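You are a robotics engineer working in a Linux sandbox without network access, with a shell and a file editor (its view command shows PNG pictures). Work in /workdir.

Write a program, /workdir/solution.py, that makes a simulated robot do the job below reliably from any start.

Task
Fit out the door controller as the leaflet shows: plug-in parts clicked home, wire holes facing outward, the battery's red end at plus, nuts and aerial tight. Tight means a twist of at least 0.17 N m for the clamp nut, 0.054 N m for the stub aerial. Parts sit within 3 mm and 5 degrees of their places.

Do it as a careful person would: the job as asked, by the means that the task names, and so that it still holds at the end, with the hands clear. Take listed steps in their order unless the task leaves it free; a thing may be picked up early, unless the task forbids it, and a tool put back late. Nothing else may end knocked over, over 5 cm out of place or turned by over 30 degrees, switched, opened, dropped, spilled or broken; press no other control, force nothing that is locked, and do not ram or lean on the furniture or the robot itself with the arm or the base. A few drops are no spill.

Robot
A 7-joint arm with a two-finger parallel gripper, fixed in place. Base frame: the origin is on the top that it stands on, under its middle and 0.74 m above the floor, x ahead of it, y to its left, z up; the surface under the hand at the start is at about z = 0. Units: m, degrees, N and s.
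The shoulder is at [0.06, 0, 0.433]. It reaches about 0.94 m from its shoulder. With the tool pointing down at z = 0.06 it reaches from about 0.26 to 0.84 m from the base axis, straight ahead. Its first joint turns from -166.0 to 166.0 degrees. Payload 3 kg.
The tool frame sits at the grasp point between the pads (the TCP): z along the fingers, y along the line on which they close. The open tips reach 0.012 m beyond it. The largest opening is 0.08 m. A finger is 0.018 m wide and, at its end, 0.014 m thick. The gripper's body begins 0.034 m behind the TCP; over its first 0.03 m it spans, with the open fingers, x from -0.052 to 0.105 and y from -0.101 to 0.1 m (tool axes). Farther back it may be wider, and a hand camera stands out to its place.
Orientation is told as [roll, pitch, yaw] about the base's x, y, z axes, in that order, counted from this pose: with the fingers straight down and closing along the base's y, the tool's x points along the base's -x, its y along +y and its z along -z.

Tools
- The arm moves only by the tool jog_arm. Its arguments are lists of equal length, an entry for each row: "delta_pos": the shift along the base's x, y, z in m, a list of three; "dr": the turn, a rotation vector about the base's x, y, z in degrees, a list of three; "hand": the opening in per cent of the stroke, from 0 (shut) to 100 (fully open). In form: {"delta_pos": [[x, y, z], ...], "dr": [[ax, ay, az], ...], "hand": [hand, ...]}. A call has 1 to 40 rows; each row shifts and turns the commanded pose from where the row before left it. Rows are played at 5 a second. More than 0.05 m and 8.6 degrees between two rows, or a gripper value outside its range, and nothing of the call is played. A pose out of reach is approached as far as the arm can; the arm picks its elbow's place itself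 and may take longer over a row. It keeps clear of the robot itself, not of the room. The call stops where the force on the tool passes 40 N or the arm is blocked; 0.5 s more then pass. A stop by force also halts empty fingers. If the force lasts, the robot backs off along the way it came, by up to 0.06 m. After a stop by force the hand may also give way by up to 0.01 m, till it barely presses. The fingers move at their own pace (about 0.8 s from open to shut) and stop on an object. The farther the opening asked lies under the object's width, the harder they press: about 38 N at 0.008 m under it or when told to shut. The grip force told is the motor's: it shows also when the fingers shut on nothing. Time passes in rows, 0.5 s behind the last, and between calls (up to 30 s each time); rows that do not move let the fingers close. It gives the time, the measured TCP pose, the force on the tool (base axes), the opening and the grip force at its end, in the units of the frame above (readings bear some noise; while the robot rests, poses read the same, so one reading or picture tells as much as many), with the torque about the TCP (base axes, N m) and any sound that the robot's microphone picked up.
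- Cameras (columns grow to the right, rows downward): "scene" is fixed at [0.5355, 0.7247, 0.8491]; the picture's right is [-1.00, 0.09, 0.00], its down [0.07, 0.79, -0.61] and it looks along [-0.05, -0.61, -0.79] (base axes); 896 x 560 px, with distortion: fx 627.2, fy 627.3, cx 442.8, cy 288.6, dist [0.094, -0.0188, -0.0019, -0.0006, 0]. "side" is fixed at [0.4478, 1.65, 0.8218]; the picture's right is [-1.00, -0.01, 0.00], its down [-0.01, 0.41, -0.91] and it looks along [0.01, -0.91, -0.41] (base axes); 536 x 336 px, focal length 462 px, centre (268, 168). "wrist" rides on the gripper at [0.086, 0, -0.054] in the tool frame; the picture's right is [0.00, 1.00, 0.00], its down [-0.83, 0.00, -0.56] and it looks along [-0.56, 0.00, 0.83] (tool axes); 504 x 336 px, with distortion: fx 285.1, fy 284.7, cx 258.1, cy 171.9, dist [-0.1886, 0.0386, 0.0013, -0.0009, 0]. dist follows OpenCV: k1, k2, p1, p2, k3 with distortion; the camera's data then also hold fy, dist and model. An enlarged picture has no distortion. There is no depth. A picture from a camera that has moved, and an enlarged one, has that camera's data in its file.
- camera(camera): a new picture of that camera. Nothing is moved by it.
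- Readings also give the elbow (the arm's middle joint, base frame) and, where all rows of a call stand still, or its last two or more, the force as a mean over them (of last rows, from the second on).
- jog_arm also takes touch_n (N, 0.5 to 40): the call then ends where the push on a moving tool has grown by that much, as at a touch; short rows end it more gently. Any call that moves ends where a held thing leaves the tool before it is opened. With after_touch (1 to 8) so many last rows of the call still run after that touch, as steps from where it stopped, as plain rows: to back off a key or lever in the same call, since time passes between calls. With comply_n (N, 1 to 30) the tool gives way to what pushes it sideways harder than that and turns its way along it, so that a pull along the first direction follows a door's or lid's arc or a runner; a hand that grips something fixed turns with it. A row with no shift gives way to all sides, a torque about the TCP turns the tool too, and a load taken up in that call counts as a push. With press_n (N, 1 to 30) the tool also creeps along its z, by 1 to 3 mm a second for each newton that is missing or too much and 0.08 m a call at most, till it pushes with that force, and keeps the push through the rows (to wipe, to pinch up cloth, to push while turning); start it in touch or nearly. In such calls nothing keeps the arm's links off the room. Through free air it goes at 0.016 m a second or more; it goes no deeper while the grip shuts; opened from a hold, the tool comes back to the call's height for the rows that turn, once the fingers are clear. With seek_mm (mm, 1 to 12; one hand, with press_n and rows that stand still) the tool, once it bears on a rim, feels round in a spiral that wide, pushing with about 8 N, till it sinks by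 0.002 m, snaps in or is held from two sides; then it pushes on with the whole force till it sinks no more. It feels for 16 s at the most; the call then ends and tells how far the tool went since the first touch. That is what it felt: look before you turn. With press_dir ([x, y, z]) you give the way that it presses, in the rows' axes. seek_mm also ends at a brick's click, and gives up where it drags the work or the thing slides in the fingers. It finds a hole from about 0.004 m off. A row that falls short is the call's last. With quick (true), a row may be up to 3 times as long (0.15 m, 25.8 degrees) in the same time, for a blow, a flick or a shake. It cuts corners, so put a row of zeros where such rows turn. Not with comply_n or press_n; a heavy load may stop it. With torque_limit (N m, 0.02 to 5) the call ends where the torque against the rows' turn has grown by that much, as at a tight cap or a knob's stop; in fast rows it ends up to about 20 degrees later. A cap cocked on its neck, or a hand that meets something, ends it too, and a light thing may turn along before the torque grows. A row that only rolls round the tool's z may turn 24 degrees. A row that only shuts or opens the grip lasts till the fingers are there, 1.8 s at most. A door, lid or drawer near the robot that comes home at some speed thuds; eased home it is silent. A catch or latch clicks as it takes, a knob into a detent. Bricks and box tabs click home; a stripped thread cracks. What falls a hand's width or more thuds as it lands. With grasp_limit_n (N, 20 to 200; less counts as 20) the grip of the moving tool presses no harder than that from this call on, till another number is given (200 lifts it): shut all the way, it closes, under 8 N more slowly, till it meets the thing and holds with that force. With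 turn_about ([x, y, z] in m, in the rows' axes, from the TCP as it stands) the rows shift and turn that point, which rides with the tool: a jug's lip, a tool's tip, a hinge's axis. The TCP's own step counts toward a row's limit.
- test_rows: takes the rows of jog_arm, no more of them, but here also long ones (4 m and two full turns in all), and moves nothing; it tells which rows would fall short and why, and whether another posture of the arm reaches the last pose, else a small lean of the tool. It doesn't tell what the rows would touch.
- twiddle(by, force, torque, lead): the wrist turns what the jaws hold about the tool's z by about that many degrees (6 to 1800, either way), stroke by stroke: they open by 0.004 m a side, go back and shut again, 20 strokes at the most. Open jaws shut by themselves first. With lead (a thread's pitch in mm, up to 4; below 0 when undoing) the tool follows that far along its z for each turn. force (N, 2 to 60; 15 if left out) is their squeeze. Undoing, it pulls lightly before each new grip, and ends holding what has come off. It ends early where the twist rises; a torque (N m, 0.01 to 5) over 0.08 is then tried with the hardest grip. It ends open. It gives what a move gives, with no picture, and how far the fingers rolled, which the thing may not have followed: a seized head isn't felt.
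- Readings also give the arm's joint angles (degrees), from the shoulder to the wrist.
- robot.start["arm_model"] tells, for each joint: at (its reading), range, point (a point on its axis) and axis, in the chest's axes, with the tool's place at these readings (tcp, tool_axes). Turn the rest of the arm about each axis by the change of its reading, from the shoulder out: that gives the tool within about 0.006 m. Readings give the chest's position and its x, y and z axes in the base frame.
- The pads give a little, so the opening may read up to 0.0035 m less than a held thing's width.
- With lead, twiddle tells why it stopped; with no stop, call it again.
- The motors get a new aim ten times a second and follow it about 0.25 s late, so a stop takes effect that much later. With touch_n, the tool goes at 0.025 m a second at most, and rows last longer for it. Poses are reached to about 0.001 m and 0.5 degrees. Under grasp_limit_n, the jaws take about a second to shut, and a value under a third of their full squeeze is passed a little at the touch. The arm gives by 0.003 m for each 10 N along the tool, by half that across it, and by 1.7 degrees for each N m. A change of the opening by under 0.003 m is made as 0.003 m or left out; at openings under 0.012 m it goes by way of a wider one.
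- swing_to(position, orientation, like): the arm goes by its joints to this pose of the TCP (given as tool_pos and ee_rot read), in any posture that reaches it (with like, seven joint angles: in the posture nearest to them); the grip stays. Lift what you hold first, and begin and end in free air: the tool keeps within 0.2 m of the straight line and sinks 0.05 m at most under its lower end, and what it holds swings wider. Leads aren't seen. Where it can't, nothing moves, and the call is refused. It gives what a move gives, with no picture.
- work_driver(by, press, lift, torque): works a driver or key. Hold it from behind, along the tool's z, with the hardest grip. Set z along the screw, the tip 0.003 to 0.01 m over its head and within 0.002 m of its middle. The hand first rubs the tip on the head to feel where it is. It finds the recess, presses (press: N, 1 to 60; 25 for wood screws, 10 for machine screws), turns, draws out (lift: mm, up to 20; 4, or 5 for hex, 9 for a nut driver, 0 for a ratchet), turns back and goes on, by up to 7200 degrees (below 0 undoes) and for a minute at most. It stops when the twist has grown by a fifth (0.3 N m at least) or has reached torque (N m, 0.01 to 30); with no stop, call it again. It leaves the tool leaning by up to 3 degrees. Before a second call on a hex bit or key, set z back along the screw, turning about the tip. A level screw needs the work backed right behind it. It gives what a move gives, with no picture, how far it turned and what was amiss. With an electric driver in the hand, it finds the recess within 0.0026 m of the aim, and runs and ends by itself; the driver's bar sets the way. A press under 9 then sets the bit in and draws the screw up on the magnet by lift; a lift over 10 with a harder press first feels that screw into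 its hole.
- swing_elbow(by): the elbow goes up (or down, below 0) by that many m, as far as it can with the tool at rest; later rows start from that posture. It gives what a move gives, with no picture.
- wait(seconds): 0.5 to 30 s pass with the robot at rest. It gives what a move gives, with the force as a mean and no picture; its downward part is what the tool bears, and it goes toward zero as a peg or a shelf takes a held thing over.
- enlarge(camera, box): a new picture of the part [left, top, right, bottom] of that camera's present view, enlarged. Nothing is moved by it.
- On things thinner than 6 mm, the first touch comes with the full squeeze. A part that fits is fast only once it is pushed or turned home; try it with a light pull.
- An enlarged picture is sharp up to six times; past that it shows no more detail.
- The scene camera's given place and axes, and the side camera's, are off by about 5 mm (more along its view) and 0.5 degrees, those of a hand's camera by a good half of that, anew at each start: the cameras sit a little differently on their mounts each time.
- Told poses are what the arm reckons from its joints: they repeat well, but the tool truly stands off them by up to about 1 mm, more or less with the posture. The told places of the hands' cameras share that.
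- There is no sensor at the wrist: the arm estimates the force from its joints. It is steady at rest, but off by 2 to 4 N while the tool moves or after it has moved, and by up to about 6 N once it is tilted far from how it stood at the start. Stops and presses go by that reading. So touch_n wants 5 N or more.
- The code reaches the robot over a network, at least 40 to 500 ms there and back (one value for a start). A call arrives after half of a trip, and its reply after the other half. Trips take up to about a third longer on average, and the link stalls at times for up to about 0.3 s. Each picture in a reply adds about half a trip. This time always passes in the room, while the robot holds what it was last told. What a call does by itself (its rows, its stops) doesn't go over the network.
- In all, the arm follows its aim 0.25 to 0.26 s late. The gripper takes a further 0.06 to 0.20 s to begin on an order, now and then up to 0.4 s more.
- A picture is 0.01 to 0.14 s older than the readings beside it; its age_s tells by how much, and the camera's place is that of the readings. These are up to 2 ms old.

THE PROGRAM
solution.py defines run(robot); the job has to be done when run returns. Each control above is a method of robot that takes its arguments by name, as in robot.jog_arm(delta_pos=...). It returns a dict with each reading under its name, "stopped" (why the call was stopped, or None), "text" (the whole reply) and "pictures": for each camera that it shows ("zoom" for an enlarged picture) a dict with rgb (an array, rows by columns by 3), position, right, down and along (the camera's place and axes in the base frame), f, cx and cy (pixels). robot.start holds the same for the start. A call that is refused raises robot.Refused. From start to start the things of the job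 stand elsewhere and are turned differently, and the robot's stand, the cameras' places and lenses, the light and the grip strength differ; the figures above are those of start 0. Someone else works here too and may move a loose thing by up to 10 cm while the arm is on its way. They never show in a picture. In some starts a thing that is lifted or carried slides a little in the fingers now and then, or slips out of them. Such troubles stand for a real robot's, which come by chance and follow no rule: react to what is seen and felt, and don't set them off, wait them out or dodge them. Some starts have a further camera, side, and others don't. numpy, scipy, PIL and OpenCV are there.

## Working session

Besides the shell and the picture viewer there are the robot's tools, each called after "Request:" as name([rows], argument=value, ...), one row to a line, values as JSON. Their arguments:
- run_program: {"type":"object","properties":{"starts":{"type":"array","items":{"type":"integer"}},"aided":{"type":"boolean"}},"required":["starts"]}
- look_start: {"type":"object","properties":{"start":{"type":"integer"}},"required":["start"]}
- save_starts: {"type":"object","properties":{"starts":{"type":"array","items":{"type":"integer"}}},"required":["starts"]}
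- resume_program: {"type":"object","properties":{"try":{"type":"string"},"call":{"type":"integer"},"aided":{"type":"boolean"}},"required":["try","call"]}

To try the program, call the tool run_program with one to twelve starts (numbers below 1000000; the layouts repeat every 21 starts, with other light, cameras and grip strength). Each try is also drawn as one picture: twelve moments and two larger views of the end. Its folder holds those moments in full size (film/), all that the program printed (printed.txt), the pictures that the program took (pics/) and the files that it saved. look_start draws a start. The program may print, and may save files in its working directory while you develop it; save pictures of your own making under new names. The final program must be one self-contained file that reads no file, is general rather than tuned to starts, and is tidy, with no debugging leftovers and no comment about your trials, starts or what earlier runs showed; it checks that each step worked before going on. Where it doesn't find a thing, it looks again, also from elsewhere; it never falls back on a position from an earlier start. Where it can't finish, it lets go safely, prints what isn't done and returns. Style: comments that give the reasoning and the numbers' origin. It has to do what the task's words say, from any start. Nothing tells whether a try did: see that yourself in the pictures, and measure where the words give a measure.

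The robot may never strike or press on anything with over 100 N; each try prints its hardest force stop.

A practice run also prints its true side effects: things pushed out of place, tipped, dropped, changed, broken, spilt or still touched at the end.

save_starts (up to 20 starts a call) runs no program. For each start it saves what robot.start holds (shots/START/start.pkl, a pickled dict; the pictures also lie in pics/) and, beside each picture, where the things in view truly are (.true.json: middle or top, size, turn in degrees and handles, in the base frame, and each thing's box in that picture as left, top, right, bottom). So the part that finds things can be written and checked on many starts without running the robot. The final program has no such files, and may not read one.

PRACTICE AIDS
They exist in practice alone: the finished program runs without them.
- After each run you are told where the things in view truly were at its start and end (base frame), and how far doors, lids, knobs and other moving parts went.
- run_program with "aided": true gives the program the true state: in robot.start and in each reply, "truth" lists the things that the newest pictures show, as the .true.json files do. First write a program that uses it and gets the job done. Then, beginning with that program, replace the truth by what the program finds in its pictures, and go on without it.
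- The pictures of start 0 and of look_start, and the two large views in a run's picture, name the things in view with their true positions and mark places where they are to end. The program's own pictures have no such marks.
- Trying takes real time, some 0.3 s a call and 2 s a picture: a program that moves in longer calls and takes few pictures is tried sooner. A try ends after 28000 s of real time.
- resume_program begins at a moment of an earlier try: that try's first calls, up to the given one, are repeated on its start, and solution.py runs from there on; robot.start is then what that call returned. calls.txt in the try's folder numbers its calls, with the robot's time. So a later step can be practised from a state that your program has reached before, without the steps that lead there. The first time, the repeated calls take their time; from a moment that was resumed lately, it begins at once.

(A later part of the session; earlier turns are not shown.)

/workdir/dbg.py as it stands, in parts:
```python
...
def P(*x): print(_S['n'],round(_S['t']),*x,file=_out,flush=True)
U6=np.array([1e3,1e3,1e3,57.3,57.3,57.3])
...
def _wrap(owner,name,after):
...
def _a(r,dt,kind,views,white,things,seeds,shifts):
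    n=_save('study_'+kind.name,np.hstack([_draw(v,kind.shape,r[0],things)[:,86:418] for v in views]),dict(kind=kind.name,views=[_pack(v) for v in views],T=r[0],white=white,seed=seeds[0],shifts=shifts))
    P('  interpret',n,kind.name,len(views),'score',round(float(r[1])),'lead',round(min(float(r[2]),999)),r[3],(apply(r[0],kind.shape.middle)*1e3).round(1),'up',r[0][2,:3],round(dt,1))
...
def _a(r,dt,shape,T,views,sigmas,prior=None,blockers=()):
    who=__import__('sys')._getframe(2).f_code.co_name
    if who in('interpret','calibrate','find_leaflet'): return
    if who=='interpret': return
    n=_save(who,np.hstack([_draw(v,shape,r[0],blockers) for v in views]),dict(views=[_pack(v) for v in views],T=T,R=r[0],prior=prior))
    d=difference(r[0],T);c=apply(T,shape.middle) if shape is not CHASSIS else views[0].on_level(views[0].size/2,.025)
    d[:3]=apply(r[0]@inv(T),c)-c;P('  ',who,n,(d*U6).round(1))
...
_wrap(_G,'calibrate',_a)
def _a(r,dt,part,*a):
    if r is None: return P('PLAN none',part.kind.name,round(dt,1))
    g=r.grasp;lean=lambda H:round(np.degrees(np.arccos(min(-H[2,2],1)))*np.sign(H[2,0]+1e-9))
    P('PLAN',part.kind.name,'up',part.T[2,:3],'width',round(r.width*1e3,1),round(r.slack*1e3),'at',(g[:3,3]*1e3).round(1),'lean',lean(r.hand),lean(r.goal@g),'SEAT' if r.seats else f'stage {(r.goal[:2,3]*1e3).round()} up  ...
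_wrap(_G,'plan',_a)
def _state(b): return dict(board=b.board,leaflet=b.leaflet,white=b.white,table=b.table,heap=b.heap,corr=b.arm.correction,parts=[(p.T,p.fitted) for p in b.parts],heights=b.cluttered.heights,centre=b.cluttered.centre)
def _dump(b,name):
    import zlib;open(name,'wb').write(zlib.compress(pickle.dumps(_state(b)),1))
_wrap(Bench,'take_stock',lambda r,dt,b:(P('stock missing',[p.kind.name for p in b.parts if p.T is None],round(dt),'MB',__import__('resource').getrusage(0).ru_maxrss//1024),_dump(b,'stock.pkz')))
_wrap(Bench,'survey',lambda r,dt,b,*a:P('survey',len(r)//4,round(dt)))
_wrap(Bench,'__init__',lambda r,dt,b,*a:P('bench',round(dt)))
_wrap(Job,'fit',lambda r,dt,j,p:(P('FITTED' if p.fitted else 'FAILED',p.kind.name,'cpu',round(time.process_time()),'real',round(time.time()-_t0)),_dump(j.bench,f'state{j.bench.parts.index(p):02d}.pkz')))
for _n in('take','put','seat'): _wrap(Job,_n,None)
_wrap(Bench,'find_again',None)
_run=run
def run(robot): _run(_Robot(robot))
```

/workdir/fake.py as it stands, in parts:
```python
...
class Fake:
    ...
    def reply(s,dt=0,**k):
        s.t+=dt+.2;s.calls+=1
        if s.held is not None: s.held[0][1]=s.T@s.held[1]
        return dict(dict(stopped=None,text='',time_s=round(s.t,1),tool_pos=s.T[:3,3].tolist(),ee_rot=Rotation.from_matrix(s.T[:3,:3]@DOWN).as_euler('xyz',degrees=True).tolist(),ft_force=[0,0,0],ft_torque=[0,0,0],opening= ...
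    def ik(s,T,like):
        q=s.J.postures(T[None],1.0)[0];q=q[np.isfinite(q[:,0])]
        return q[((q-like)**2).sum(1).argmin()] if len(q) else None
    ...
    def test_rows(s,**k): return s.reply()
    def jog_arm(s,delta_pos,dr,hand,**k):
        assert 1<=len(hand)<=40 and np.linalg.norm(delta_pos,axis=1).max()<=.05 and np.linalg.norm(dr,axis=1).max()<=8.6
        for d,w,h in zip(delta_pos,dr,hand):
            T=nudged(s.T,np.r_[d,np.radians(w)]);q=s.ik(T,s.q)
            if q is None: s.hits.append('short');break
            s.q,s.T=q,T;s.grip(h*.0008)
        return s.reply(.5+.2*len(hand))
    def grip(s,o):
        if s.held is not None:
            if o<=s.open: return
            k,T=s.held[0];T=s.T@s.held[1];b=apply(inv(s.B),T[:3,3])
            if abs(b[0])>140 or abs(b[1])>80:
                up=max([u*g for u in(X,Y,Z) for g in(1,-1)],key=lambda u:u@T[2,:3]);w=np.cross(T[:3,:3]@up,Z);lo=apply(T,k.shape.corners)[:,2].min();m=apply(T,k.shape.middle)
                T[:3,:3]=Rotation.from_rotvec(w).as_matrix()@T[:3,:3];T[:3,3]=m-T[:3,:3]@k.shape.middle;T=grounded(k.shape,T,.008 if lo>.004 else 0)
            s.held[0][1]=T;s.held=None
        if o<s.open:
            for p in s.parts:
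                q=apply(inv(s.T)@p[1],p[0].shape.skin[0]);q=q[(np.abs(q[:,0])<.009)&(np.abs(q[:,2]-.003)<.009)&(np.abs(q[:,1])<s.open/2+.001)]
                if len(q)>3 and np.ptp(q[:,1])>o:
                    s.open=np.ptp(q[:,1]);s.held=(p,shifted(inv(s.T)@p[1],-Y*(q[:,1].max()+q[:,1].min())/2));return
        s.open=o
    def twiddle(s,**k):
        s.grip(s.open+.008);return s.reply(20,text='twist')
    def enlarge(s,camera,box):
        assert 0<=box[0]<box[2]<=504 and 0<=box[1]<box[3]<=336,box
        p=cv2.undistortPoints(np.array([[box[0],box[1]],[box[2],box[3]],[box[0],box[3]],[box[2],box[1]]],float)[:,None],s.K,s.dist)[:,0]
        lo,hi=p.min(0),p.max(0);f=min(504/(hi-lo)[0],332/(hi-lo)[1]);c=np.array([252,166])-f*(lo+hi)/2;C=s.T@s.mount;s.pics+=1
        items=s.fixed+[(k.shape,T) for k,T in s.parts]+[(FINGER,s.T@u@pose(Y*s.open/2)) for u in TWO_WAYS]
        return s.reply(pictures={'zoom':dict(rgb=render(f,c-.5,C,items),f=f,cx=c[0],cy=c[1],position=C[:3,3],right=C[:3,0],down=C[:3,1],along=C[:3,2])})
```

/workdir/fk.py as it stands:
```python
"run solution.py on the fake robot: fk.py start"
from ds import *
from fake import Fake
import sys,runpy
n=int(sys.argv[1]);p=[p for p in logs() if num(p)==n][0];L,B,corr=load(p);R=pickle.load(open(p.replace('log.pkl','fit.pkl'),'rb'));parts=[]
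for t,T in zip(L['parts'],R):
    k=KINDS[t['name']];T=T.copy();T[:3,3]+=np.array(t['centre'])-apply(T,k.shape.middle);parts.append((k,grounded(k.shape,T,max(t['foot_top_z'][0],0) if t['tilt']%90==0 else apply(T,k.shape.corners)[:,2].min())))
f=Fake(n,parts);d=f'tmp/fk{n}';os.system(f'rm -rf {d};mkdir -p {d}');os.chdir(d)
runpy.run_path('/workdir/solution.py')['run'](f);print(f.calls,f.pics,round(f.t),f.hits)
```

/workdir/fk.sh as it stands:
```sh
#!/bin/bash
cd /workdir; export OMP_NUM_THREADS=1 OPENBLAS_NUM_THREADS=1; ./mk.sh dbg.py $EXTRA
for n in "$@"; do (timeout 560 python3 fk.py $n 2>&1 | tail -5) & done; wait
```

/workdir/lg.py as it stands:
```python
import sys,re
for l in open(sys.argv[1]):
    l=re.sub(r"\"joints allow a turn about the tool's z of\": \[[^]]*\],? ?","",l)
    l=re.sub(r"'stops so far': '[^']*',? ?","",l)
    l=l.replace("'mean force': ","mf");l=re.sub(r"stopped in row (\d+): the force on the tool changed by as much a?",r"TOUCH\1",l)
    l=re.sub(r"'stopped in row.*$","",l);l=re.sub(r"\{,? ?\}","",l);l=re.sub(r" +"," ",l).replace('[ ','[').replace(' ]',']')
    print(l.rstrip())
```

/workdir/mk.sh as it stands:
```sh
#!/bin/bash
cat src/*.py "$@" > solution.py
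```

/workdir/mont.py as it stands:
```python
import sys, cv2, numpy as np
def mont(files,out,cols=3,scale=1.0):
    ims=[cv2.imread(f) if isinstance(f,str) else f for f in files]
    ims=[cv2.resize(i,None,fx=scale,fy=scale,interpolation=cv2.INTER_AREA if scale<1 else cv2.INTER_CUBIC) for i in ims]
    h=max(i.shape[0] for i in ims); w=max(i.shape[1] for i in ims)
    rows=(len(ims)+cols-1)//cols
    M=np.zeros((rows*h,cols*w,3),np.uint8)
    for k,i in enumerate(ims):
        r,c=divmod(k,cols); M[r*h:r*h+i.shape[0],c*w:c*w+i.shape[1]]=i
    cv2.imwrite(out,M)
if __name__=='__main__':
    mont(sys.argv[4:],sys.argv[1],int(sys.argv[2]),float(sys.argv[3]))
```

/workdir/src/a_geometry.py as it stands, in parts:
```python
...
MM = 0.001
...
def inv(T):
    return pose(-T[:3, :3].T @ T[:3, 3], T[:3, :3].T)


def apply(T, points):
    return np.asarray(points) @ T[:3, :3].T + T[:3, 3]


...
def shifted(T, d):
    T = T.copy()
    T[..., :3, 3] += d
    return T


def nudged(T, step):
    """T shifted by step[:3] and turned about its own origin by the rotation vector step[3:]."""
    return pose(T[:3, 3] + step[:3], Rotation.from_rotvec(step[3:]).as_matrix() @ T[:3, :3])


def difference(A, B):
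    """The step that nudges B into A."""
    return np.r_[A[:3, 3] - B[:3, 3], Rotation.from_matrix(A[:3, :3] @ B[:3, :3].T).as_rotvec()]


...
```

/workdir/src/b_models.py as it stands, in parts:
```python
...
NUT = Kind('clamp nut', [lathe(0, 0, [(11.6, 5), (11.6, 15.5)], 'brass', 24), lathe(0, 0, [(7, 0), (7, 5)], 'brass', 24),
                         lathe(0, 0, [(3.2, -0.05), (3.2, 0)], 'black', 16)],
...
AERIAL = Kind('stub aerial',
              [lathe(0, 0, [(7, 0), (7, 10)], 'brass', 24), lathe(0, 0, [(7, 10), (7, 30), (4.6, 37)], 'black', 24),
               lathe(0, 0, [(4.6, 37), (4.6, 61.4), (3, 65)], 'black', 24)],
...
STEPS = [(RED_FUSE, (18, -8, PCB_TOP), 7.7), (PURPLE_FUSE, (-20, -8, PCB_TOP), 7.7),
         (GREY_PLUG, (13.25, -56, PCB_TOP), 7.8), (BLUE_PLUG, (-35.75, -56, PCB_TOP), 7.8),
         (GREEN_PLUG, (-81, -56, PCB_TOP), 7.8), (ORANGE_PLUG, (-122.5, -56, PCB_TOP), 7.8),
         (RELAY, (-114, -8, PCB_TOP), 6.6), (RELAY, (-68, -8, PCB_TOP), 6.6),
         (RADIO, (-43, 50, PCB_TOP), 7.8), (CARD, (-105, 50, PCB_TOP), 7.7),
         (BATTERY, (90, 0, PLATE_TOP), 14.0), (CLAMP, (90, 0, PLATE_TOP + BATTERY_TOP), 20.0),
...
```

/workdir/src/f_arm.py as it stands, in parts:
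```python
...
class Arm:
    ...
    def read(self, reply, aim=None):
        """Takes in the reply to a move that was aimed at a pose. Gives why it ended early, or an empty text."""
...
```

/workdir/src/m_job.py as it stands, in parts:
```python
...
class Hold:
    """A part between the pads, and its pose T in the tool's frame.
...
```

```bash
cd /workdir && cat src/b_models.py src/g_board.py
```

```text
# ---------------------------------------------------------------- what the things look like
#
# All sizes are in mm, measured from enlarged pictures. A part's origin is the middle of its underside, z up.
# The board's frame has its origin on the table under the middle of the chassis, x along the board towards the
# battery tray and y towards the leaflet; "outward" for the wire holes is -y, and the tray's plus label is at +y.

BOARD_TOP, PLATE_TOP, PCB_TOP, BATTERY_TOP = 8.0, 12.0, 19.6, 52.0
HALF_TURN, FLIP = pose(R=turn(Z, 180)), pose(np.array([0, 0, 10]) * MM, turn(X, 180))


class Kind:
    """One sort of part: its shape, how it can be held and how it is fixed.

    grips lists the axes that the jaws may close along, each with the block that they take (size x, size y, from z,
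    to z); on a round part that is a narrow strip, since a pad touches it along a line.
    same lists the turns that leave the part as it was; rests lists the directions that can point up when it lies still.
    """

    def __init__(self, name, pieces, paint, fixing, grips, same, rests):
        self.name, self.shape, self.paint, self.fixing = name, Shape(pieces), paint, fixing
        self.grips, self.same, self.rests = grips, same, rests
        self.pale = np.ptp(COLOURS[paint]) < 0.1


def both_ways(*block):
    return [(X, block), (Y, block)]


def plug(paint, ways):
    pieces = [box(0, 0, 7.5 * ways, 16, 8.4, 24.4, paint, 1), box(0, 0, 7.5 * ways, 9, 0, 8.4, paint, 1)]
    for x in 7.5 * (np.arange(ways) - (ways - 1) / 2):
        pieces += [box(x, -8, 5.7, 0.4, 11.3, 19.5, 'black'), lathe(x, 2.1, [(2.1, 24.4), (2.1, 25.05)], 'tin', 12)]
    return Kind(f'{paint} plug', pieces, paint, 'click', both_ways(7.5 * ways, 16, 8.4, 24.4), [pose()], (Z, Y, -Y, X, -X, -Z))


def fuse(paint):
    pieces = [box(0, 0, 19, 6.1, 8, 21, paint, 1)] + [box(x, 0, 4.6, 1.4, 0, 8, 'tin', 0.3) for x in (-4.65, 4.65)]
    return Kind(f'{paint} fuse', pieces, paint, 'click', both_ways(19, 6.1, 8, 21), TWO_WAYS, (Z, Y, X, -Z))


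TWO_WAYS = [pose(), HALF_TURN]
ALL_ROUND = [pose(R=turn(Z, a)) for a in range(0, 360, 15)]
RED_FUSE, PURPLE_FUSE = fuse('red'), fuse('purple')
GREY_PLUG, BLUE_PLUG, GREEN_PLUG, ORANGE_PLUG = plug('grey', 5), plug('blue', 3), plug('green', 4), plug('orange', 2)
RELAY = Kind('relay', [box(0, 0, 28, 21, 0, 8, 'black', 1), box(0, 0, 28, 21, 8, 32, 'yellow', 1)],
             'yellow', 'click', both_ways(28, 21, 8, 32), TWO_WAYS, (Z, Y, X, -Z))
RADIO = Kind('radio module',
             [box(0, 0, 34, 12, 0, 8, 'black', 1), box(0, 0, 40, 26, 8, 9.6, 'red', 0.3), box(0, 0, 38, 25, 9.6, 18.7, 'tin', 1)],
             'tin', 'click', both_ways(40, 26, 8, 18.7), TWO_WAYS, (Z, -Z, Y, X))
CARD = Kind('speech card', [box(0, 0, 44, 1.6, 0, 32, 'navy', 0.3)] + [box(x, 0, 16, 5.5, 12, 29, 'black', 1) for x in (-10.5, 10.5)],
            'navy', 'click', [(Y, (37, 5.5, 12, 29)), (X, (44, 1.6, 9, 32))], TWO_WAYS, (Z, Y))
BATTERY = Kind('battery',
               [box(0, 0, 43, 97, 0, 46, 'black', 1), box(0, 0, 43, 97, 46, BATTERY_TOP, 'black', 1),
                box(0, 36, 34, 20, 52, 52.2, 'red'), box(0, -36, 34, 20, 52, 52.2, 'grey')]
               + [box(0, y, 6, 10, 52, 55, 'tin', 0.5) for y in (-36, 36)],
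               'black', 'lay', [(X, (43, 97, 0, BATTERY_TOP))], [pose()], (Z, X, -X))
CLAMP = Kind('battery clamp',
             [box(0, 0, 90, 20, 0, 10, 'white')] + [lathe(x, 0, [(3.75, -0.05), (3.75, 10.05)], 'black', 16) for x in (-35, 35)],
             'white', 'lay', [(Y, (90, 20, 0, 10))], TWO_WAYS + [FLIP, FLIP @ HALF_TURN], (Z, Y))
NUT = Kind('clamp nut', [lathe(0, 0, [(11.6, 5), (11.6, 15.5)], 'brass', 24), lathe(0, 0, [(7, 0), (7, 5)], 'brass', 24),
                         lathe(0, 0, [(3.2, -0.05), (3.2, 0)], 'black', 16)],
           'brass', 'screw', [(X, (23.2, 6, 5, 15.5))], ALL_ROUND, (Z, Y, -Z))
AERIAL = Kind('stub aerial',
              [lathe(0, 0, [(7, 0), (7, 10)], 'brass', 24), lathe(0, 0, [(7, 10), (7, 30), (4.6, 37)], 'black', 24),
               lathe(0, 0, [(4.6, 37), (4.6, 61.4), (3, 65)], 'black', 24)],
              'black', 'screw', [(X, (9.2, 6, 37, 62))], ALL_ROUND, (Z, Y))

# The leaflet's steps in their order: the part, where its origin ends up, and how far above that it first meets its seat.
STEPS = [(RED_FUSE, (18, -8, PCB_TOP), 7.7), (PURPLE_FUSE, (-20, -8, PCB_TOP), 7.7),
         (GREY_PLUG, (13.25, -56, PCB_TOP), 7.8), (BLUE_PLUG, (-35.75, -56, PCB_TOP), 7.8),
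         (GREEN_PLUG, (-81, -56, PCB_TOP), 7.8), (ORANGE_PLUG, (-122.5, -56, PCB_TOP), 7.8),
         (RELAY, (-114, -8, PCB_TOP), 6.6), (RELAY, (-68, -8, PCB_TOP), 6.6),
         (RADIO, (-43, 50, PCB_TOP), 7.8), (CARD, (-105, 50, PCB_TOP), 7.7),
         (BATTERY, (90, 0, PLATE_TOP), 14.0), (CLAMP, (90, 0, PLATE_TOP + BATTERY_TOP), 20.0),
         (NUT, (55, 0, 74.0), 10.0), (NUT, (125, 0, 74.0), 10.0), (AERIAL, (17, 52, 25.7), 7.3)]


def chassis_pieces():
    pieces = [box(0, 0, 280, 160, BOARD_TOP, PLATE_TOP, 'steel'), box(-48, 0, 176, 146, 18, PCB_TOP, 'pcb')]
    pieces += [box(0, y, 280, 2, PLATE_TOP, 18, 'steel') for y in (-79, 79)]
    # The print on the circuit board: chips with their white outlines, fixing holes, and the fuses' colour marks.
    for x, y, side in ((-90, 22, 13), (-30, 19, 9), (-55, -34, 7), (0, -32, 7)):
        pieces += [box(x, y, side + 2.3, side + 2.3, PCB_TOP, 19.65, 'white'), box(x, y, side, side, PCB_TOP, 19.7, 'black')]
    for x, y in itertools.product((-132, 36), (-69, 69)):
        pieces += [lathe(x, y, [(r, PCB_TOP), (r, z)], paint, 16) for r, z, paint in ((2.8, 19.65, 'brass'), (1.75, 19.7, 'black'))]
    pieces += [box(x, -17, 16.2, 4.2, PCB_TOP, 19.65, paint) for x, paint in ((-20, 'purple'), (18, 'red'))]
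    pieces += [box(90, y, 30, 16, PLATE_TOP, 12.3, paint) for y, paint in ((64, 'red'), (-64, 'black'))]
    # Each socket is 0.3 mm wider on every side than what goes into it.
    for x, y, size_x, size_y, wall, top, paint in (
            (-122.5, -56, 15.6, 9.6, 2.2, 27.4, 'orange'), (-81, -56, 30.6, 9.6, 2.2, 27.4, 'green'),
            (-35.75, -56, 23.1, 9.6, 2.2, 27.4, 'blue'), (13.25, -56, 38.1, 9.6, 2.2, 27.4, 'grey'),
            (-114, -8, 28.6, 21.6, 2.2, 26.2, 'black'), (-68, -8, 28.6, 21.6, 2.2, 26.2, 'black'),
            (-20, -8, 15.1, 2.3, 3.1, 27.3, 'black'), (18, -8, 15.1, 2.3, 3.1, 27.3, 'black'),
            (-105, 50, 44.6, 2.2, 3.2, 27.3, 'white'), (-43, 50, 34.6, 12.6, 2.2, 27.4, 'black')):
        pieces += pocket(x, y, size_x, size_y, wall, PCB_TOP, top, 1.0, paint)
    pieces += pocket(90, 0, 44.4, 98.4, 3, PLATE_TOP, 26, 2.0, 'black')
    pieces += [lathe(x, 0, [(3, PLATE_TOP), (3, 82.5), (1.7, 84)], 'steel') for x in (55, 125)]
    return pieces + [lathe(17, 52, [(5.6, PCB_TOP), (5.6, 25.7)], 'brass', 6), lathe(17, 52, [(2.9, 25.7), (2.9, 31.5), (1.7, 33)], 'brass')]


# The nests on the kit board: what belongs in each, its place, its inner size and the height of its rim.
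NESTS = [(RELAY, -345, 95, 29.2, 22.2, 13.3), (RELAY, -270, 95, 29.2, 22.2, 13.3), (BLUE_PLUG, -345, 5, 23.7, 10.2, 13.3),
         (ORANGE_PLUG, -260, 5, 16.2, 10.2, 13.3), (GREEN_PLUG, -345, -55, 31.2, 10.2, 13.3),
         (GREY_PLUG, -260, -55, 38.7, 10.2, 13.3), (RADIO, 200, 100, 35.2, 13.2, 13.3), (PURPLE_FUSE, -195, 5, 15.0, 2.2, 15.3),
         (RED_FUSE, -195, -55, 15.0, 2.2, 15.3), (CARD, -190, 95, 44.6, 2.2, 15.3)]


def board_pieces():
    """The kit board with its label, its empty nests and the stops at the chassis' corners."""
    pieces = [box(0, 20, 800, 270, 0, BOARD_TOP, 'board'), box(-347, -103.5, 96, 14, BOARD_TOP, 8.05, 'dark')]
    for _, x, y, size_x, size_y, top in NESTS:
        pieces += pocket(x, y, size_x, size_y, 3.2, BOARD_TOP, top, 0.3, 'dark')
    for sx, sy in itertools.product((-1, 1), repeat=2):
        pieces += [box(sx * 145, sy * 74, 8, 30, BOARD_TOP, 18, 'dark', 1), box(sx * 134, sy * 85, 30, 8, BOARD_TOP, 18, 'dark', 1)]
    return pieces


CHASSIS = Shape(chassis_pieces(), 3 * MM)
BOARD = Shape(board_pieces(), 3 * MM)
# A sheet that leans back on its foot; the origin is the middle of its lower edge.
LEAFLET = Shape([Piece(np.array([(x, y, z) for x in (-210, 210) for y, z in ((0, 0), (150, 265), (193, 0))], float), 'board')], 6 * MM)
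# The slab that carries the arm, and the post on it (base frame).
PEDESTAL = Shape([box(-26, 43, 347, 348, 70, 102, 'black'), lathe(-145, 160, [(45, 102), (45, 1200)], 'black', 8)], 20 * MM)

# The hand in the tool's frame. Camera axes are columns: right, down, along.
CAMERA = pose((0.086, 0, -0.054), np.array([[0, 1, 0], [-0.8264, 0, -0.5631], [-0.5631, 0, 0.8264]]).T)
HAND = Shape([Piece(np.array([(sx * x, sy * 102, z) for x, z in ((17, -34), (22, -64), (32, -100), (32, -126))
                              for sx in (-1, 1) for sy in (-1, 1)], float), 'white'),
              box(-41, 0, 22, 32, -80, -44, 'black'),
              Piece(11.8 * CORNERS @ CAMERA[:3, :3].T + [91.3, 0, -64.3], 'black'),
              Piece(np.vstack([5 * CORNERS + [85, 0, -68], 5 * CORNERS + [25, 0, -100]]), 'black')], 20 * MM)
# The finger on the +y side, its pad at y = 0.
FINGER = Shape([Piece(np.array([(s * x, y, z) for s in (-1, 1) for x, y, z in (
    (9, 0, 12), (9, 14, 12), (9, 0, -7), (10.5, 27, -26), (10.5, 27, -36), (10.5, 8, -36))], float), 'black')], 20 * MM)
HAND_SKIN = np.vstack([piece.rim(spacing * MM) for piece, spacing in zip(HAND.pieces, (14, 9, 9, 9))])
HAND_OUTLINE = np.vstack([HAND.pieces[0].rim(0.09), HAND.pieces[1].corners[::2], HAND.pieces[2].corners])
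FINGER_SKIN = FINGER.pieces[0].rim(4 * MM)


def fingers(opening, points):
    """Points of one finger, set on both fingers at this opening."""
    points = points + Y * opening / 2
    return np.vstack([points, points * [1, -1, 1]])


# ---------------------------------------------------------------- finding the board and truing the camera

def outline(view, points):
    """The filled outline of a convex body in a picture, ready for cv2 with four bits after the point."""
    return cv2.convexHull((view.project(points).clip(-3000, 3000) * 16).astype(np.int32))


def uncovered(view):
    """The pixels that the fingers leave free."""
    free = np.ones(view.rgb.shape[:2], np.uint8)
    for shape, T in view.blockers:
        cv2.fillConvexPoly(free, outline(view, apply(T, shape.middle + 1.08 * (shape.corners - shape.middle))), 0, shift=4)
    return free


def sample(view, image, points):
    """The values of an image, laid over the view's picture, at a grid of points; zero outside it."""
    uv = view.project(points).astype(np.float32)
    return cv2.remap(image, uv[..., 0], uv[..., 1], cv2.INTER_LINEAR)


def tones(rgb):
    """Brightness and greenness, as logarithms so that light and colour cast only add a constant."""
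    r, g, b = np.moveaxis(np.log(np.asarray(rgb, np.float32) + 0.03), -1, 0)
    return np.stack([(r + g + b) / 3, 3 * (g - (r + b) / 2)], -1)


def match_board(views, guess, cell, half_size, search, turns):
    """The board's pose whose plan, drawn from above, best matches the views. Gives it and the correlation."""
    half = (np.array(half_size) / cell).astype(int)
    plan = np.empty((*(8 * half[::-1]), 3), np.float32)
    plan[:] = COLOURS['mat']
    for piece in sorted(BOARD.pieces + CHASSIS.pieces, key=lambda p: p.high[2]):
        corners = cv2.convexHull(((piece.corners[:, :2] / cell + half) * 4 * 16 - 8).astype(np.int32))
        cv2.fillConvexPoly(plan, corners, COLOURS[piece.paint], shift=4)
    plan = tones(cv2.resize(plan, tuple(2 * half), interpolation=cv2.INTER_AREA))
    n = int(search / cell) + half.max()
    grid = np.stack([*np.meshgrid(*[(np.arange(-n, n) + 0.5) * cell] * 2), np.full((2 * n, 2 * n), 0.016)], -1)
    grid, total, weight = apply(guess, grid), 0, 1e-9
    for view in views:
        steepness = unit(view.eye - grid)[..., 2:].astype(np.float32)
        share = steepness ** 8 * sample(view, uncovered(view), grid)[..., None]
        smooth = cv2.GaussianBlur(view.rgb, (0, 0), max(0.4 * cell * view.f / view.eye[2], 0.5))
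        total, weight = total + share * sample(view, smooth, grid) / 255, weight + share
    top, found = tones(total / weight + 0.4 * (weight < 1e-8)), []
    for angle in turns:
        turned = cv2.warpAffine(top, cv2.getRotationMatrix2D((n - 0.5, n - 0.5), float(angle), 1), (2 * n, 2 * n), borderMode=cv2.BORDER_REPLICATE)
        _, score, _, corner = cv2.minMaxLoc(cv2.matchTemplate(turned, plan, cv2.TM_CCOEFF_NORMED))
        found.append((score, angle, *((corner + half - n) * cell)))
    score, angle, x, y = max(found)
    return guess @ pose(R=turn(Z, angle)) @ pose((x, y, 0)), score


def level(T):
    """The nearest pose with z straight up."""
    return pose(T[:3, 3], turn(Z, np.degrees(np.arctan2(T[1, 0] - T[0, 1], T[0, 0] + T[1, 1]))))


def calibrate(T, stations, correction):
    """Fits the chassis' pose and the wrist camera's true place on its mount together.

    Each station is a list of views from one pose of the camera; the stations differ in tilt and roll.
    """
    # The camera is told to be off by some 3 mm and 0.3 degrees; the chassis lies level.
    known = np.r_[np.full(3, 1 / 0.004), np.full(3, 1 / 0.006), 0, 0, 0, 1 / 0.001, 1 / 0.001, 0] ** 2
    # The arm's told pose is good to about 0.4 mm and 0.06 degrees only, however well a picture fits.
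    wobble = np.diag(np.repeat([0.0004, 0.001], 3) ** 2)
    for sigmas in ((5, 4, 3, 3, 2, 2, 2, 1.4, 1.4, 1, 1, 0.7), (2, 1.4, 1, 1, 0.7, 0.7, 0.5, 0.5), (0.7, 0.5, 0.5, 0.4, 0.3, 0.3, 0.25)):
        terms = []
        for views in stations:
            told = views[0].told
            for view in views:
                view.T = view.told @ correction
            seen, info = refine(CHASSIS, T, views, sigmas, (T, belief(15, 1.0, 5.0)))
            # Moving the camera is, to the picture, moving the chassis the other way.
            G = np.hstack([-np.kron(np.eye(2), told[:3, :3]), np.eye(6)])
            G[:3, 3:6] = np.cross(T[:3, 3] - views[0].eye, told[:3, :3].T).T
            terms.append((G, np.linalg.solve(np.eye(6) + info @ wobble, info), difference(seen, T)))
        trust = np.ones(len(stations))
        for _ in range(6):
            A = np.diag(known) + sum(w * G.T @ W @ G for w, (G, W, _) in zip(trust, terms))
            b = sum(w * G.T @ W @ d for w, (G, W, d) in zip(trust, terms))
            step = np.linalg.solve(A, b - known * np.r_[difference(correction, pose()), difference(T, level(T))])
            # A station whose fit went astray loses its say.
            trust = np.array([1 / (1 + (d - G @ step) @ W @ (d - G @ step) / 20) for G, W, d in terms])
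        correction, T = nudged(correction, step[:6]), nudged(T, step[6:])
    return level(T), correction


def agreement(shape, T, view, sigma, blockers=()):
    """The length of the shape's edges in sight, and how much of it the picture shows within sigma (mm)."""
    index = shape.visible(T, view, blockers)
    if len(index) < 4:
        return np.zeros(2)
    found, offset, _, length = match(shape, T, view, index, sigma * MM)
    return np.array([length.sum(), (np.minimum(found / 0.6, length) * np.exp(-0.5 * (offset / (1.5 * sigma * MM)) ** 2)).sum()])


def find_board(arm):
    """Looks round from high up, then at the chassis. Gives the board's pose to a few mm, and the views."""
    # The leaflet, 0.27 m high, is the tallest thing on the table; till it is found it may be anywhere.
    room = Room(arm.joints, (0.35, 0), [(PEDESTAL, pose())], lid=0.27)
    arm.asked = STROKE
    arm.slide(shifted(arm.aim, Z * max(0.4 - arm.T[2, 3], 0)), 0.2)
    wide = []
    for bearings, reach in (((0, -55, 55), 0.42), ((25, -25, -80, 80), 0.52)):
        for bearing in bearings:
            T = pose(arm.joints.shoulder * [1, 1, 0], turn(Z, bearing)) @ pose((reach, 0, 0.47), turn(Y, 20) @ DOWN)
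            arm.travel(room, T, room.reach(T[None], arm.q)[0][0])
            wide.append(arm.enlarge(np.zeros(2), arm.frame))
        board, _ = match_board(wide, pose((0.35, 0, 0)), 6 * MM, (0.42, 0.18), 0.5, range(0, 360, 3))
        middle = apply(board, [0, 0, 0.02])
        if arm.look_at(room, middle, 0.4, steepest=20) or arm.look_at(room, middle, 0.4):
            board, score = match_board([arm.photo(middle, 0.13)], board, 1.5 * MM, (0.15, 0.09), 0.04, np.arange(-5, 5.1, 0.5))
            # The chassis' plan correlates by about 0.8 with its picture, and by far less with anything else.
            if score > 0.55:
                return board, wide + [arm.enlarge(np.zeros(2), arm.frame)]
    raise Trouble('the chassis is not to be seen')
```

```bash
cd /workdir && python3 - <<'EOF'
s=open('fake.py').read()
old=s[s.index("    def jog_arm("):s.index("    def grip(")]
new='''    def floor(s,T):
        "how far the held part is under what carries it, and its step"
        k=s.held[0][0];U=T@s.held[1];b=apply(inv(s.B),U[:3,3])
        for kind,seat,entry in STEPS:
            m=apply(inv(s.B)@U,k.shape.middle)
            if kind is k and np.hypot(*(m[:2]-np.array(seat[:2])*MM))<.003:
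                z=(seat[2]+{NUT:6.2,AERIAL:2.1}.get(k,0))*MM
                return z-apply(U,k.shape.corners)[:,2].min(),k
        return (.008 if abs(b[0])<.4 and abs(b[1]-.02)<.135 else 0)-apply(U,k.shape.corners)[:,2].min(),None
    def jog_arm(s,delta_pos,dr,hand,**k):
        assert 1<=len(hand)<=40 and np.linalg.norm(delta_pos,axis=1).max()<=.05 and np.linalg.norm(dr,axis=1).max()<=8.6
        for d,w,h in zip(delta_pos,dr,hand):
            T=nudged(s.T,np.r_[d,np.radians(w)]);q=s.ik(T,s.q)
            if q is None: s.hits.append('short');return s.reply(1,text='out of reach')
            if s.held is not None and d[2]<0 and 'touch_n' in k:
                under,kind=s.floor(T)
                if under>0:
                    s.q,s.T=q,shifted(T,Z*under)
                    return s.reply(1,stopped='the force on the tool changed by as much as was asked',heard='snap' if kind and kind.fixing=='click' and k['touch_n']>20 else None)
            s.q,s.T=q,T;s.grip(h*.0008)
        return s.reply(.5+.2*len(hand))
'''
s=s.replace(old,new)
old=s[s.index("    def twiddle("):s.index("    def enlarge(")]
new='''    def twiddle(s,by,lead,**k):
        if s.held is None: s.grip(0)
        part=s.held[0];left=apply(inv(s.B),part[1][:3,3])[2]-{NUT:.074,AERIAL:.0257}[part[0]];go=min(left,by/360*lead*MM)
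        s.T=shifted(s.T,-Z*go);part[1]=s.T@s.held[1];s.held=None;s.open+=.008
        return s.reply(20,text='rose to the torque' if go==left else '',**{'fingers rolled':go/lead/MM*360})
'''
s=s.replace(old,new)
s=s.replace("if abs(b[0])>140 or abs(b[1])>80:","if abs(b[0])>.140 or abs(b[1])>.080:")
open('fake.py','w').write(s)

s=open('dbg.py').read()
old=s[s.index("def _a(r,dt,part,*a):\n    if r is None"):s.index("def _state(b)")]
new='''def _a(r,dt,part,*a):
    if r is None: return P('PLAN none',part.kind.name,round(dt,1))
    g=r.grasp;lean=lambda H:round(np.degrees(np.arccos(min(-H[2,2],1)))*np.sign(H[2,0]+1e-9))
    P('PLAN',part.kind.name,'up',part.T[2,:3],'width',round(r.width*1e3,1),round(r.opening*1e3),'at',(g[:3,3]*1e3).round(1),'lean',lean(r.hand),'SNATCH' if r.goal is None else (lean(r.goal@g),'SEAT' if r.seats else f'stage {(r.goal[:2,3]*1e3).round()} up {r.goal[2,:3]}'),round(dt,1))
_wrap(_G,'plan',_a);_wrap(_G,'snatch',_a)
_chk=Hold.check
def _check(h):
    T0=h.T;r=_chk(h);d=difference(h.T,T0);c=h.kind.shape.middle;d[:3]=apply(h.T,c)-apply(T0,c)
    P('   CHECK',r,'edges0',round(float(getattr(h,'edges',0)),2),'moved' if d.any() else '',(d*U6).round(1) if d.any() else '');return r
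Hold.check=_check
_wrap(Arm,'push',lambda r,dt,a,T,f:P('   PUSH',f,'left',round(r*1e3,1),'clicked',a.clicked))
_wrap(Job,'line_up',lambda r,dt,j,seat:P('   LINEUP shift',((r-seat)[:3,3]*1e3).round(1)))
_wrap(Job,'enter',lambda r,dt,j,seat:P('   ENTERED at',((r-seat)[:3,3]*1e3).round(1),'off',(((j.arm.T@j.hold.T)-seat)[:3,3]*1e3).round(1)))
_wrap(Job,'screw',lambda r,dt,j,seat:P('   SCREWED',r))
_wrap(Job,'recover',lambda r,dt,j,t:P('RECOVERED from',t))
_wrap(Bench,'off_seat',lambda r,dt,b,p:P('   off_seat',round(r[0]*1e3,1),round(r[1]*1e3,1),round(r[2],1)) if r[0]<.02 else None)
_wrap(Room,'low_route',lambda r,dt,*a:P('   low_route',None if r is None else len(r),round(dt,1)))
'''
s=s.replace(old,new)
s=s.replace("_wrap(Bench,'find_again',None)","_wrap(Bench,'find_again',lambda r,dt,b,p:P('find_again',p.kind.name,r))")
open('dbg.py','w').write(s)
EOF
grep -n "truth" dbg.py | head; cat truth.py | head -30; python3 - <<'EOF'
import json,glob
f=sorted(glob.glob('/workdir/shots/0/pics/*wrist*.true.json'))[0]
print(open(f).read()[:1500])
EOF
./fk.sh 1 12
```

```text
30:                extra={x:y for x,y in r.items() if x not in('stopped','text','time_s','tool_pos','ee_rot','ft_force','ft_torque','opening','finger_force','joint angles','elbow','pictures','chest position','chest axes','truth','stops so far','mean force') and not x.startswith(('joints allow','stopped in'))}
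import json,collections,numpy as np
def things(s):
    th={}
    for ss in (s%21,s%21+21):
        for c in ['scene','wrist','side']:
            try: d=json.load(open(f'/workdir/shots/{ss}/pics/000_{c}.true.json'))
            except: continue
            for t in d['things']:
                if ss!=s and 'plug' in t['name'] and False: continue
                th[(t['name'],tuple(np.round(t.get('centre',[0]),2)))]=t
    return list(th.values())
def board(s):
    "centre xy and yaw of the chassis, from the aerial which always stands at the same place"
    T=things(s)
    a=[t for t in T if t['name']=='stub aerial'][0]
    y=np.radians(a['yaw']); R=np.array([[np.cos(y),-np.sin(y)],[np.sin(y),np.cos(y)]])
    return np.array(a['centre'][:2])-R@np.array([0.2998,0.0948]),a['yaw'],R
{"time_s": 0.0, "things": [{"name": "standby battery", "centre": [0.283, -0.078, 0.036], "size": [0.043, 0.097, 0.055], "yaw": -135.0, "tilt": 0, "foot_top_z": [0.008, 0.063]}, {"name": "battery clamp", "centre": [0.186, 0.16, 0.005], "size": [0.09, 0.02, 0.01], "yaw": 2.0, "tilt": 0, "foot_top_z": [0.0, 0.01]}, {"name": "orange terminal plug", "centre": [0.669, 0.226, 0.016], "size": [0.015, 0.016, 0.024], "yaw": -78.0, "tilt": 90, "foot_top_z": [0.008, 0.023], "box": [380, 187, 398, 202]}, {"name": "green terminal plug", "centre": [0.69, 0.351, 0.016], "size": [0.03, 0.016, 0.024], "yaw": -113.0, "tilt": 90, "foot_top_z": [0.008, 0.024], "box": [441, 192, 463, 211]}, {"name": "blue terminal plug", "centre": [0.765, 0.323, 0.012], "size": [0.022, 0.016, 0.024], "yaw": 133.0, "tilt": 180, "foot_top_z": [0.0, 0.024], "box": [413, 223, 432, 241]}, {"name": "grey terminal plug", "centre": [0.627, 0.291, 0.016], "size": [0.038, 0.016, 0.024], "yaw": -68.0, "tilt": 90, "foot_top_z": [0.008, 0.024], "box":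 [420, 159, 447, 183]}, {"name": "lock relay", "centre": [0.797, 0.263, 0.019], "size": [0.028, 0.021, 0.032], "yaw": -110.0, "tilt": 90, "foot_top_z": [0.008, 0.029], "box": [377, 237, 402, 252]}, {"name": "lock relay", "centre": [0.798, 0.122, 0.011], "size": [0.028, 0.021, 0.032], "yaw": 14.0, "tilt": 90, "foot_top_z": [0.0, 0.022], "box": [304, 238, 326, 259]}, {"name": "purple plug-in fuse", "centre": [0.484, 0.356, 0.003], "size": [0.019, 0.006, 0.021], "yaw": -9.0, "tilt": 
blue plug: the part is not where it was
green plug: the part has slid too far between the pads
All parts are fitted.
786 256 1161 []
red fuse: the part is not where it was
blue plug: the part has slid too far between the pads
All parts are fitted.
837 270 1231 []
```

```bash
cd /workdir && python3 lg.py tmp/fk1/out.txt | grep -v "jog \|interpret\|shares" | sed -n 1,150p | cut -c1-170
```

```text
8 11 match_board 0.83
10 14 match_board 0.95
52 39 survey 8 7
81 62 calibrate 7 [448.97 -46.03 -0.] -44.99 [-0.03 0.04 0.01 0.01 0.01 -0.01] 7.4
81 62 bench 34
162 170 stock missing [] 66 MB 322
162 170 PLAN red fuse up [0. 1. 0.] width 19.0 27 at [0. 12. 12.6] lean 0 (0, 'stage [399. -225.] up [0. 1. 0.]') 2.2
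166 175 look_again d033 [-0. 0. 0. 0. 0. 0.]
166 175 TROUBLE in take the part is not where it was
167 177 RECOVERED from the part is not where it was
177 186 find_again red fuse True
177 186 PLAN red fuse up [0. 1. 0.] width 19.0 27 at [0. 12. 12.6] lean 0 (0, 'stage [399. -225.] up [0. 1. 0.]') 0.9
180 190 look_again d035 [-0.1 0. 0. 0.1 0. 0.3]
183 193 look_again d036 [0. 0. 0. 0.2 0.1 -0.1]
185 194 fit d037 [0. 0. 0. 0.2 0. 0.]
185 194 fit d038 [0.2 0. 0.1 0.4 -0. -0.1]
186 197 low_route None 0.0
189 202 fit d039 [-0. -0. 0. -0. -0.2 -0.]
189 202 CHECK True edges0 0.8
201 218 PLAN red fuse up [-0. 1. 0.] width 19.0 27 at [0. 12.9 20.5] lean 50 (-40, 'SEAT') 0.9
205 224 look_again d041 [0. -0. 0. 0. -0. 0.]
208 228 look_again d042 [-0. 0. 0.1 -0. -0. 0.]
210 229 fit d043 [0. -0. 0. -0. -0. -0.]
210 229 fit d044 [0. 0. 0.3 -0.3 0. 0.]
211 232 low_route None 0.0
214 237 fit d045 [0.1 0. -0. -0.5 0.5 -0.]
214 237 CHECK True edges0 0.86
217 241 fit d046 [-0.7 -0.6 0. 2.3 -2.7 -0.2]
217 241 CHECK True edges0 0.86 moved [0.7 0.1 -0.6 0.4 -3.5 -0.]
219 242 line_up d047 [0. -0. 0. -0. -0. -0.]
219 242 LINEUP shift [0. -0. 0.]
221 244 PUSH 14 left 0.1 clicked False
222 245 PUSH 24 left 0.1 clicked True
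222 245 ENTERED at [0. 0. 0.] off [-0. -0. 0.1]
224 250 FITTED red fuse cpu 117 real 118
224 250 PLAN none purple fuse 2.1
224 250 PLAN purple fuse up [0.46 0.73 -0.51] width 20.0 36 at [2.8 7.4 5.6] lean 18 SNATCH 3.0
229 258 look_again d048 [0. 0. 0. 0.1 0. -0.1]
232 264 look_again d049 [-0. 0. 0. 0.1 0. 0.]
234 270 low_route 2 0.0
236 273 CHECK False edges0 0.0
248 288 PLAN purple fuse up [0. 1. 0.] width 19.0 27 at [0. 12.9 20.5] lean 50 (-40, 'SEAT') 1.0
251 294 look_again d051 [-0. 0.1 0.1 0. 0. 0.]
254 298 look_again d052 [0. 0. 0.2 -0. 0. 0.]
256 299 fit d053 [0. 0. 0.1 -0. 0. -0.]
256 299 fit d054 [0.1 0. 0.7 -0.2 -1. -0.1]
257 302 low_route 8 0.0
266 315 fit d055 [-0.2 -0.3 0.1 0.5 -0.5 0.]
266 315 CHECK True edges0 0.85
269 318 fit d056 [-0.2 -0.3 0.1 0.5 -0.5 0.]
269 318 CHECK True edges0 0.85
271 318 line_up d057 [-0. -0. 0.1 -0. 0. -0.]
271 318 LINEUP shift [-0. -0. 0.1]
273 320 PUSH 14 left -0.0 clicked False
274 322 PUSH 24 left -0.0 clicked True
274 322 ENTERED at [0. 0. 0.] off [0. -0. -0.]
276 325 FITTED purple fuse cpu 131 real 132
276 325 PLAN grey plug up [-0. 1. 0.] width 37.5 46 at [0. 11.3 14.3] lean 45 (45, 'stage [399. -223.] up [0. 1. 0.]') 4.2
280 333 look_again d058 [0.1 0. 0.1 0.1 0.2 -0.2]
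283 336 look_again d059 [-0. 0. 0.2 0.1 0.1 0.]
285 337 fit d060 [-0. 0. 0.1 0.1 0.2 0.]
285 337 fit d061 [-0.2 0.3 0.8 -0.3 0.6 -0.1]
286 340 low_route 5 0.0
292 349 fit d062 [0.2 0.3 -1. 0.6 0.3 0.1]
292 349 CHECK True edges0 0.81 moved [-0.9 -0.2 0.5 -0.1 -0.6 -0.2]
304 365 PLAN grey plug up [-0. 1. -0.] width 37.5 46 at [0. 11.6 22.7] lean -35 (55, 'stage [399. -235.] up [0. 0. 1.]') 1.8
308 371 look_again d064 [0. -0.3 0.1 -0.3 -0.1 -0.2]
311 375 look_again d065 [0. 0.1 -0. 0. -0. -0.1]
313 376 fit d066 [0. 0. -0. 0.1 -0.1 0.]
313 376 fit d067 [0. 0.3 0.1 1. 0. 0.]
314 379 low_route 7 0.0
322 391 fit d068 [-0.1 0.1 0.1 0.5 0.3 -0.]
322 391 CHECK True edges0 0.92
335 409 PLAN grey plug up [-0. 0. 1.] width 16.0 24 at [0. 0. 24.] lean 0 (0, 'SEAT') 0.8
339 415 look_again d070 [0. 0. -0. 0. -0. 0.]
342 418 look_again d071 [-0. -0. 0. 0. -0. -0.]
344 420 fit d072 [0. -0. -0. -0. 0. -0.]
344 420 fit d073 [0. 0. -0. -0. -0. 0.]
345 422 low_route 2 0.0
348 426 fit d074 [-0. 0. 0. 0. 0. -0.]
348 426 CHECK True edges0 0.83
351 429 fit d075 [0. 0. -0. 0.1 -0.1 0.]
351 429 CHECK True edges0 0.83
353 429 line_up d076 [0. -0. -0. 0. -0. 0.]
353 429 LINEUP shift [0. -0. -0.]
355 431 PUSH 14 left 0.0 clicked False
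356 433 PUSH 24 left 0.0 clicked True
356 433 ENTERED at [0. 0. 0.] off [0. 0. 0.]
358 436 FITTED grey plug cpu 156 real 158
358 436 PLAN blue plug up [0. 1. 0.] width 22.5 30 at [0. 9.8 15.9] lean -10 (-10, 'stage [399. -223.] up [0. 1. 0.]') 3.2
363 444 look_again d077 [-0.1 -0. 0.1 -0. -0. 0.]
366 448 look_again d078 [0. 0. 0. -0. -0.1 0.]
368 449 fit d079 [0. 0. 0. 0.1 -0.1 -0.]
368 449 fit d080 [0.1 0.1 0.1 0.1 -0.2 0.]
369 451 low_route None 0.0
372 456 fit d081 [-0. -0. -0. -0. 0. 0.]
372 456 CHECK True edges0 0.71
384 472 PLAN blue plug up [0. 1. 0.] width 22.5 30 at [0. 15.4 23.4] lean 55 (-35, 'SEAT') 0.5
388 480 look_again d083 [0. -0. -0.1 0.1 -0. -0.]
391 483 look_again d084 [-0. 0. 0. 0.1 -0. -0.]
393 484 fit d085 [0. 0. 0. 0. 0. -0.]
393 484 fit d086 [0.1 -0.2 0.7 -1.3 0.4 0.2]
394 487 low_route 8 0.0
403 501 fit d087 [-0.5 -0.4 -0.2 0.9 -1.1 0.1]
403 501 CHECK True edges0 0.8 moved [-0.4 -0.1 0.5 -0.2 1.4 0.]
403 501 TROUBLE in line_up the part has slid too far between the pads
403 501 TROUBLE in seat the part has slid too far between the pads
404 503 low_route 3 0.0
408 508 fit d088 [-0.1 0.1 0. 0.2 0.4 0.1]
408 508 CHECK True edges0 0.8
420 522 RECOVERED from the part has slid too far between the pads
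420 522 PLAN blue plug up [0. 0. 1.] width 16.0 24 at [0. 0. 24.] lean 0 (0, 'SEAT') 0.8
423 529 look_again d090 [0. -0. -0. 0.1 -0.1 -0.1]
426 533 look_again d091 [0. 0. 0. 0. -0. 0.]
428 534 fit d092 [-0. -0. 0. -0. 0. -0.]
428 534 fit d093 [-0. -0.1 -0. -0.1 0.1 -0.]
429 537 low_route 2 0.0
432 540 fit d094 [-0.1 0.1 0. 0. 0. -0.]
432 540 CHECK True edges0 0.82
435 543 fit d095 [0. 0. 0. -0. -0.1 0.]
435 543 CHECK True edges0 0.82
437 544 line_up d096 [0. -0. 0. -0. -0. 0.]
437 544 LINEUP shift [0. -0. 0.]
439 546 PUSH 14 left 0.0 clicked False
440 547 PUSH 24 left 0.0 clicked True
440 547 ENTERED at [0. 0. 0.] off [0. 0. 0.]
442 550 FITTED blue plug cpu 183 real 185
442 550 PLAN green plug up [0. 1. 0.] width 30.0 38 at [0. 9.8 15.6] lean -15 (-15, 'stage [399. -223.] up [0. 1. 0.]') 2.9
447 557 look_again d097 [-0.1 0. -0. 0. -0.1 0.]
450 562 look_again d098 [0.1 0. 0.2 -0.1 -0.1 0.1]
452 563 fit d099 [0. 0. 0. -0.1 -0.1 -0.]
452 563 fit d100 [-0. -0. -0. -0. -0.1 0.]
453 567 low_route 4 0.0
458 574 fit d101 [0. 0. 0. -0. -0. 0.1]
458 574 CHECK True edges0 0.7
470 590 PLAN green plug up [0. 1. 0.] width 30.0 38 at [0. 13.1 25.7] lean 55 (-35, 'SEAT') 0.5
474 598 look_again d103 [0. -0. 0. 0.2 0. -0.]
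477 601 look_again d104 [-0. 0. -0. 0.1 0. 0.1]
479 602 fit d105 [-0. -0. 0.1 -0.2 -0. 0.]
479 602 fit d106 [0.1 -0.2 0.6 -1.8 0.3 0.1]
480 605 low_route 8 0.0
489 619 fit d107 [0.1 0.1 0. 0. 0.1 -0.4]
489 619 CHECK True edges0 0.82
492 622 fit d108 [0.1 0.1 0. 0. 0. -0.4]
492 622 CHECK True edges0 0.82
494 622 line_up d109 [-0. 0. -0. 0. -0. -0.]
494 622 LINEUP shift [-0. 0. -0.]
496 625 PUSH 14 left 0.0 clicked False
497 626 PUSH 24 left 0.0 clicked True
497 626 ENTERED at [0. 0. 0.] off [0. -0. 0.]
```

```bash
cd /workdir && python3 lg.py tmp/fk1/out.txt | grep -A2 "look_again" | grep shares | awk '{print $4,$5}' | tr '\n' ' '; echo; python3 lg.py tmp/fk12/out.txt | grep -B4 "TROUBLE in take\|TROUBLE in line" | cut -c1-150; python3 -c "
from mont import mont
import glob
mont(sorted(glob.glob('tmp/fk1/d033*jpg')+glob.glob('tmp/fk1/d04[3-6]*jpg')+glob.glob('tmp/fk1/d087*jpg')),'v/m1.png',3)"
```

```text
[0.3 0.] [0.81 0.81] [0.77 0.83] [0.86 0.95] [0.85 0.94] [0.84 0.78] [0.85 0.78] [0.83 0.96] [0.84 0.95] [0.8 0.25] [0.78 0.25] [0.89 0.27] [0.91 0.18] [0.88 0.82] [0.85 0.64] [0.74 0.97] [0.69 0.97] [0.81 0.97] [0.81 0.97] [0.85 0.93] [0.81 0.93] [0.76 0.97] [0.74 0.97] [0.83 0.98] [0.81 0.98] [0.91 0.85] [0.89 0.88] [0.83 0.92] [0.78 0.92] [0.71 0.86] [0.7 0.85] [0.71 0.87] [0.74 0.89] [0.71 0.87] [0.71 0.86] [0.84 0.26] [0.84 0.28] [0.59 0.36] [0.58 0.37] [0.66 0.7] [0.69 0.79] [0.85 0.16] [0.89 0.12] [0.98 0.97] [0.93 0.96] [0.99 0.97] [0.96 0.97] [0.9 0.87] [0.9 0.88] 
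285 333 shares [0.89 0.96]
287 336 jog {'touch_n': 7} [0. 0. -40.9] z 25.8 F [0, 0, 0] o 30.5
288 337 look_again d059 [-0. -0.1 0. 0. -0. 0.]
288 337 shares [0.3 0.]
288 337 TROUBLE in take the part is not where it was
--
385 465 low_route 6 0.0
392 476 fit d084 [0.8 -0.8 0.7 -3.6 -3.6 0.1]
392 476 shares [0.86 0.9]
392 476 CHECK True edges0 0.85 moved [0.1 0. -1.3 0.1 -5.1 -0.]
392 476 TROUBLE in line_up the part has slid too far between the pads
```

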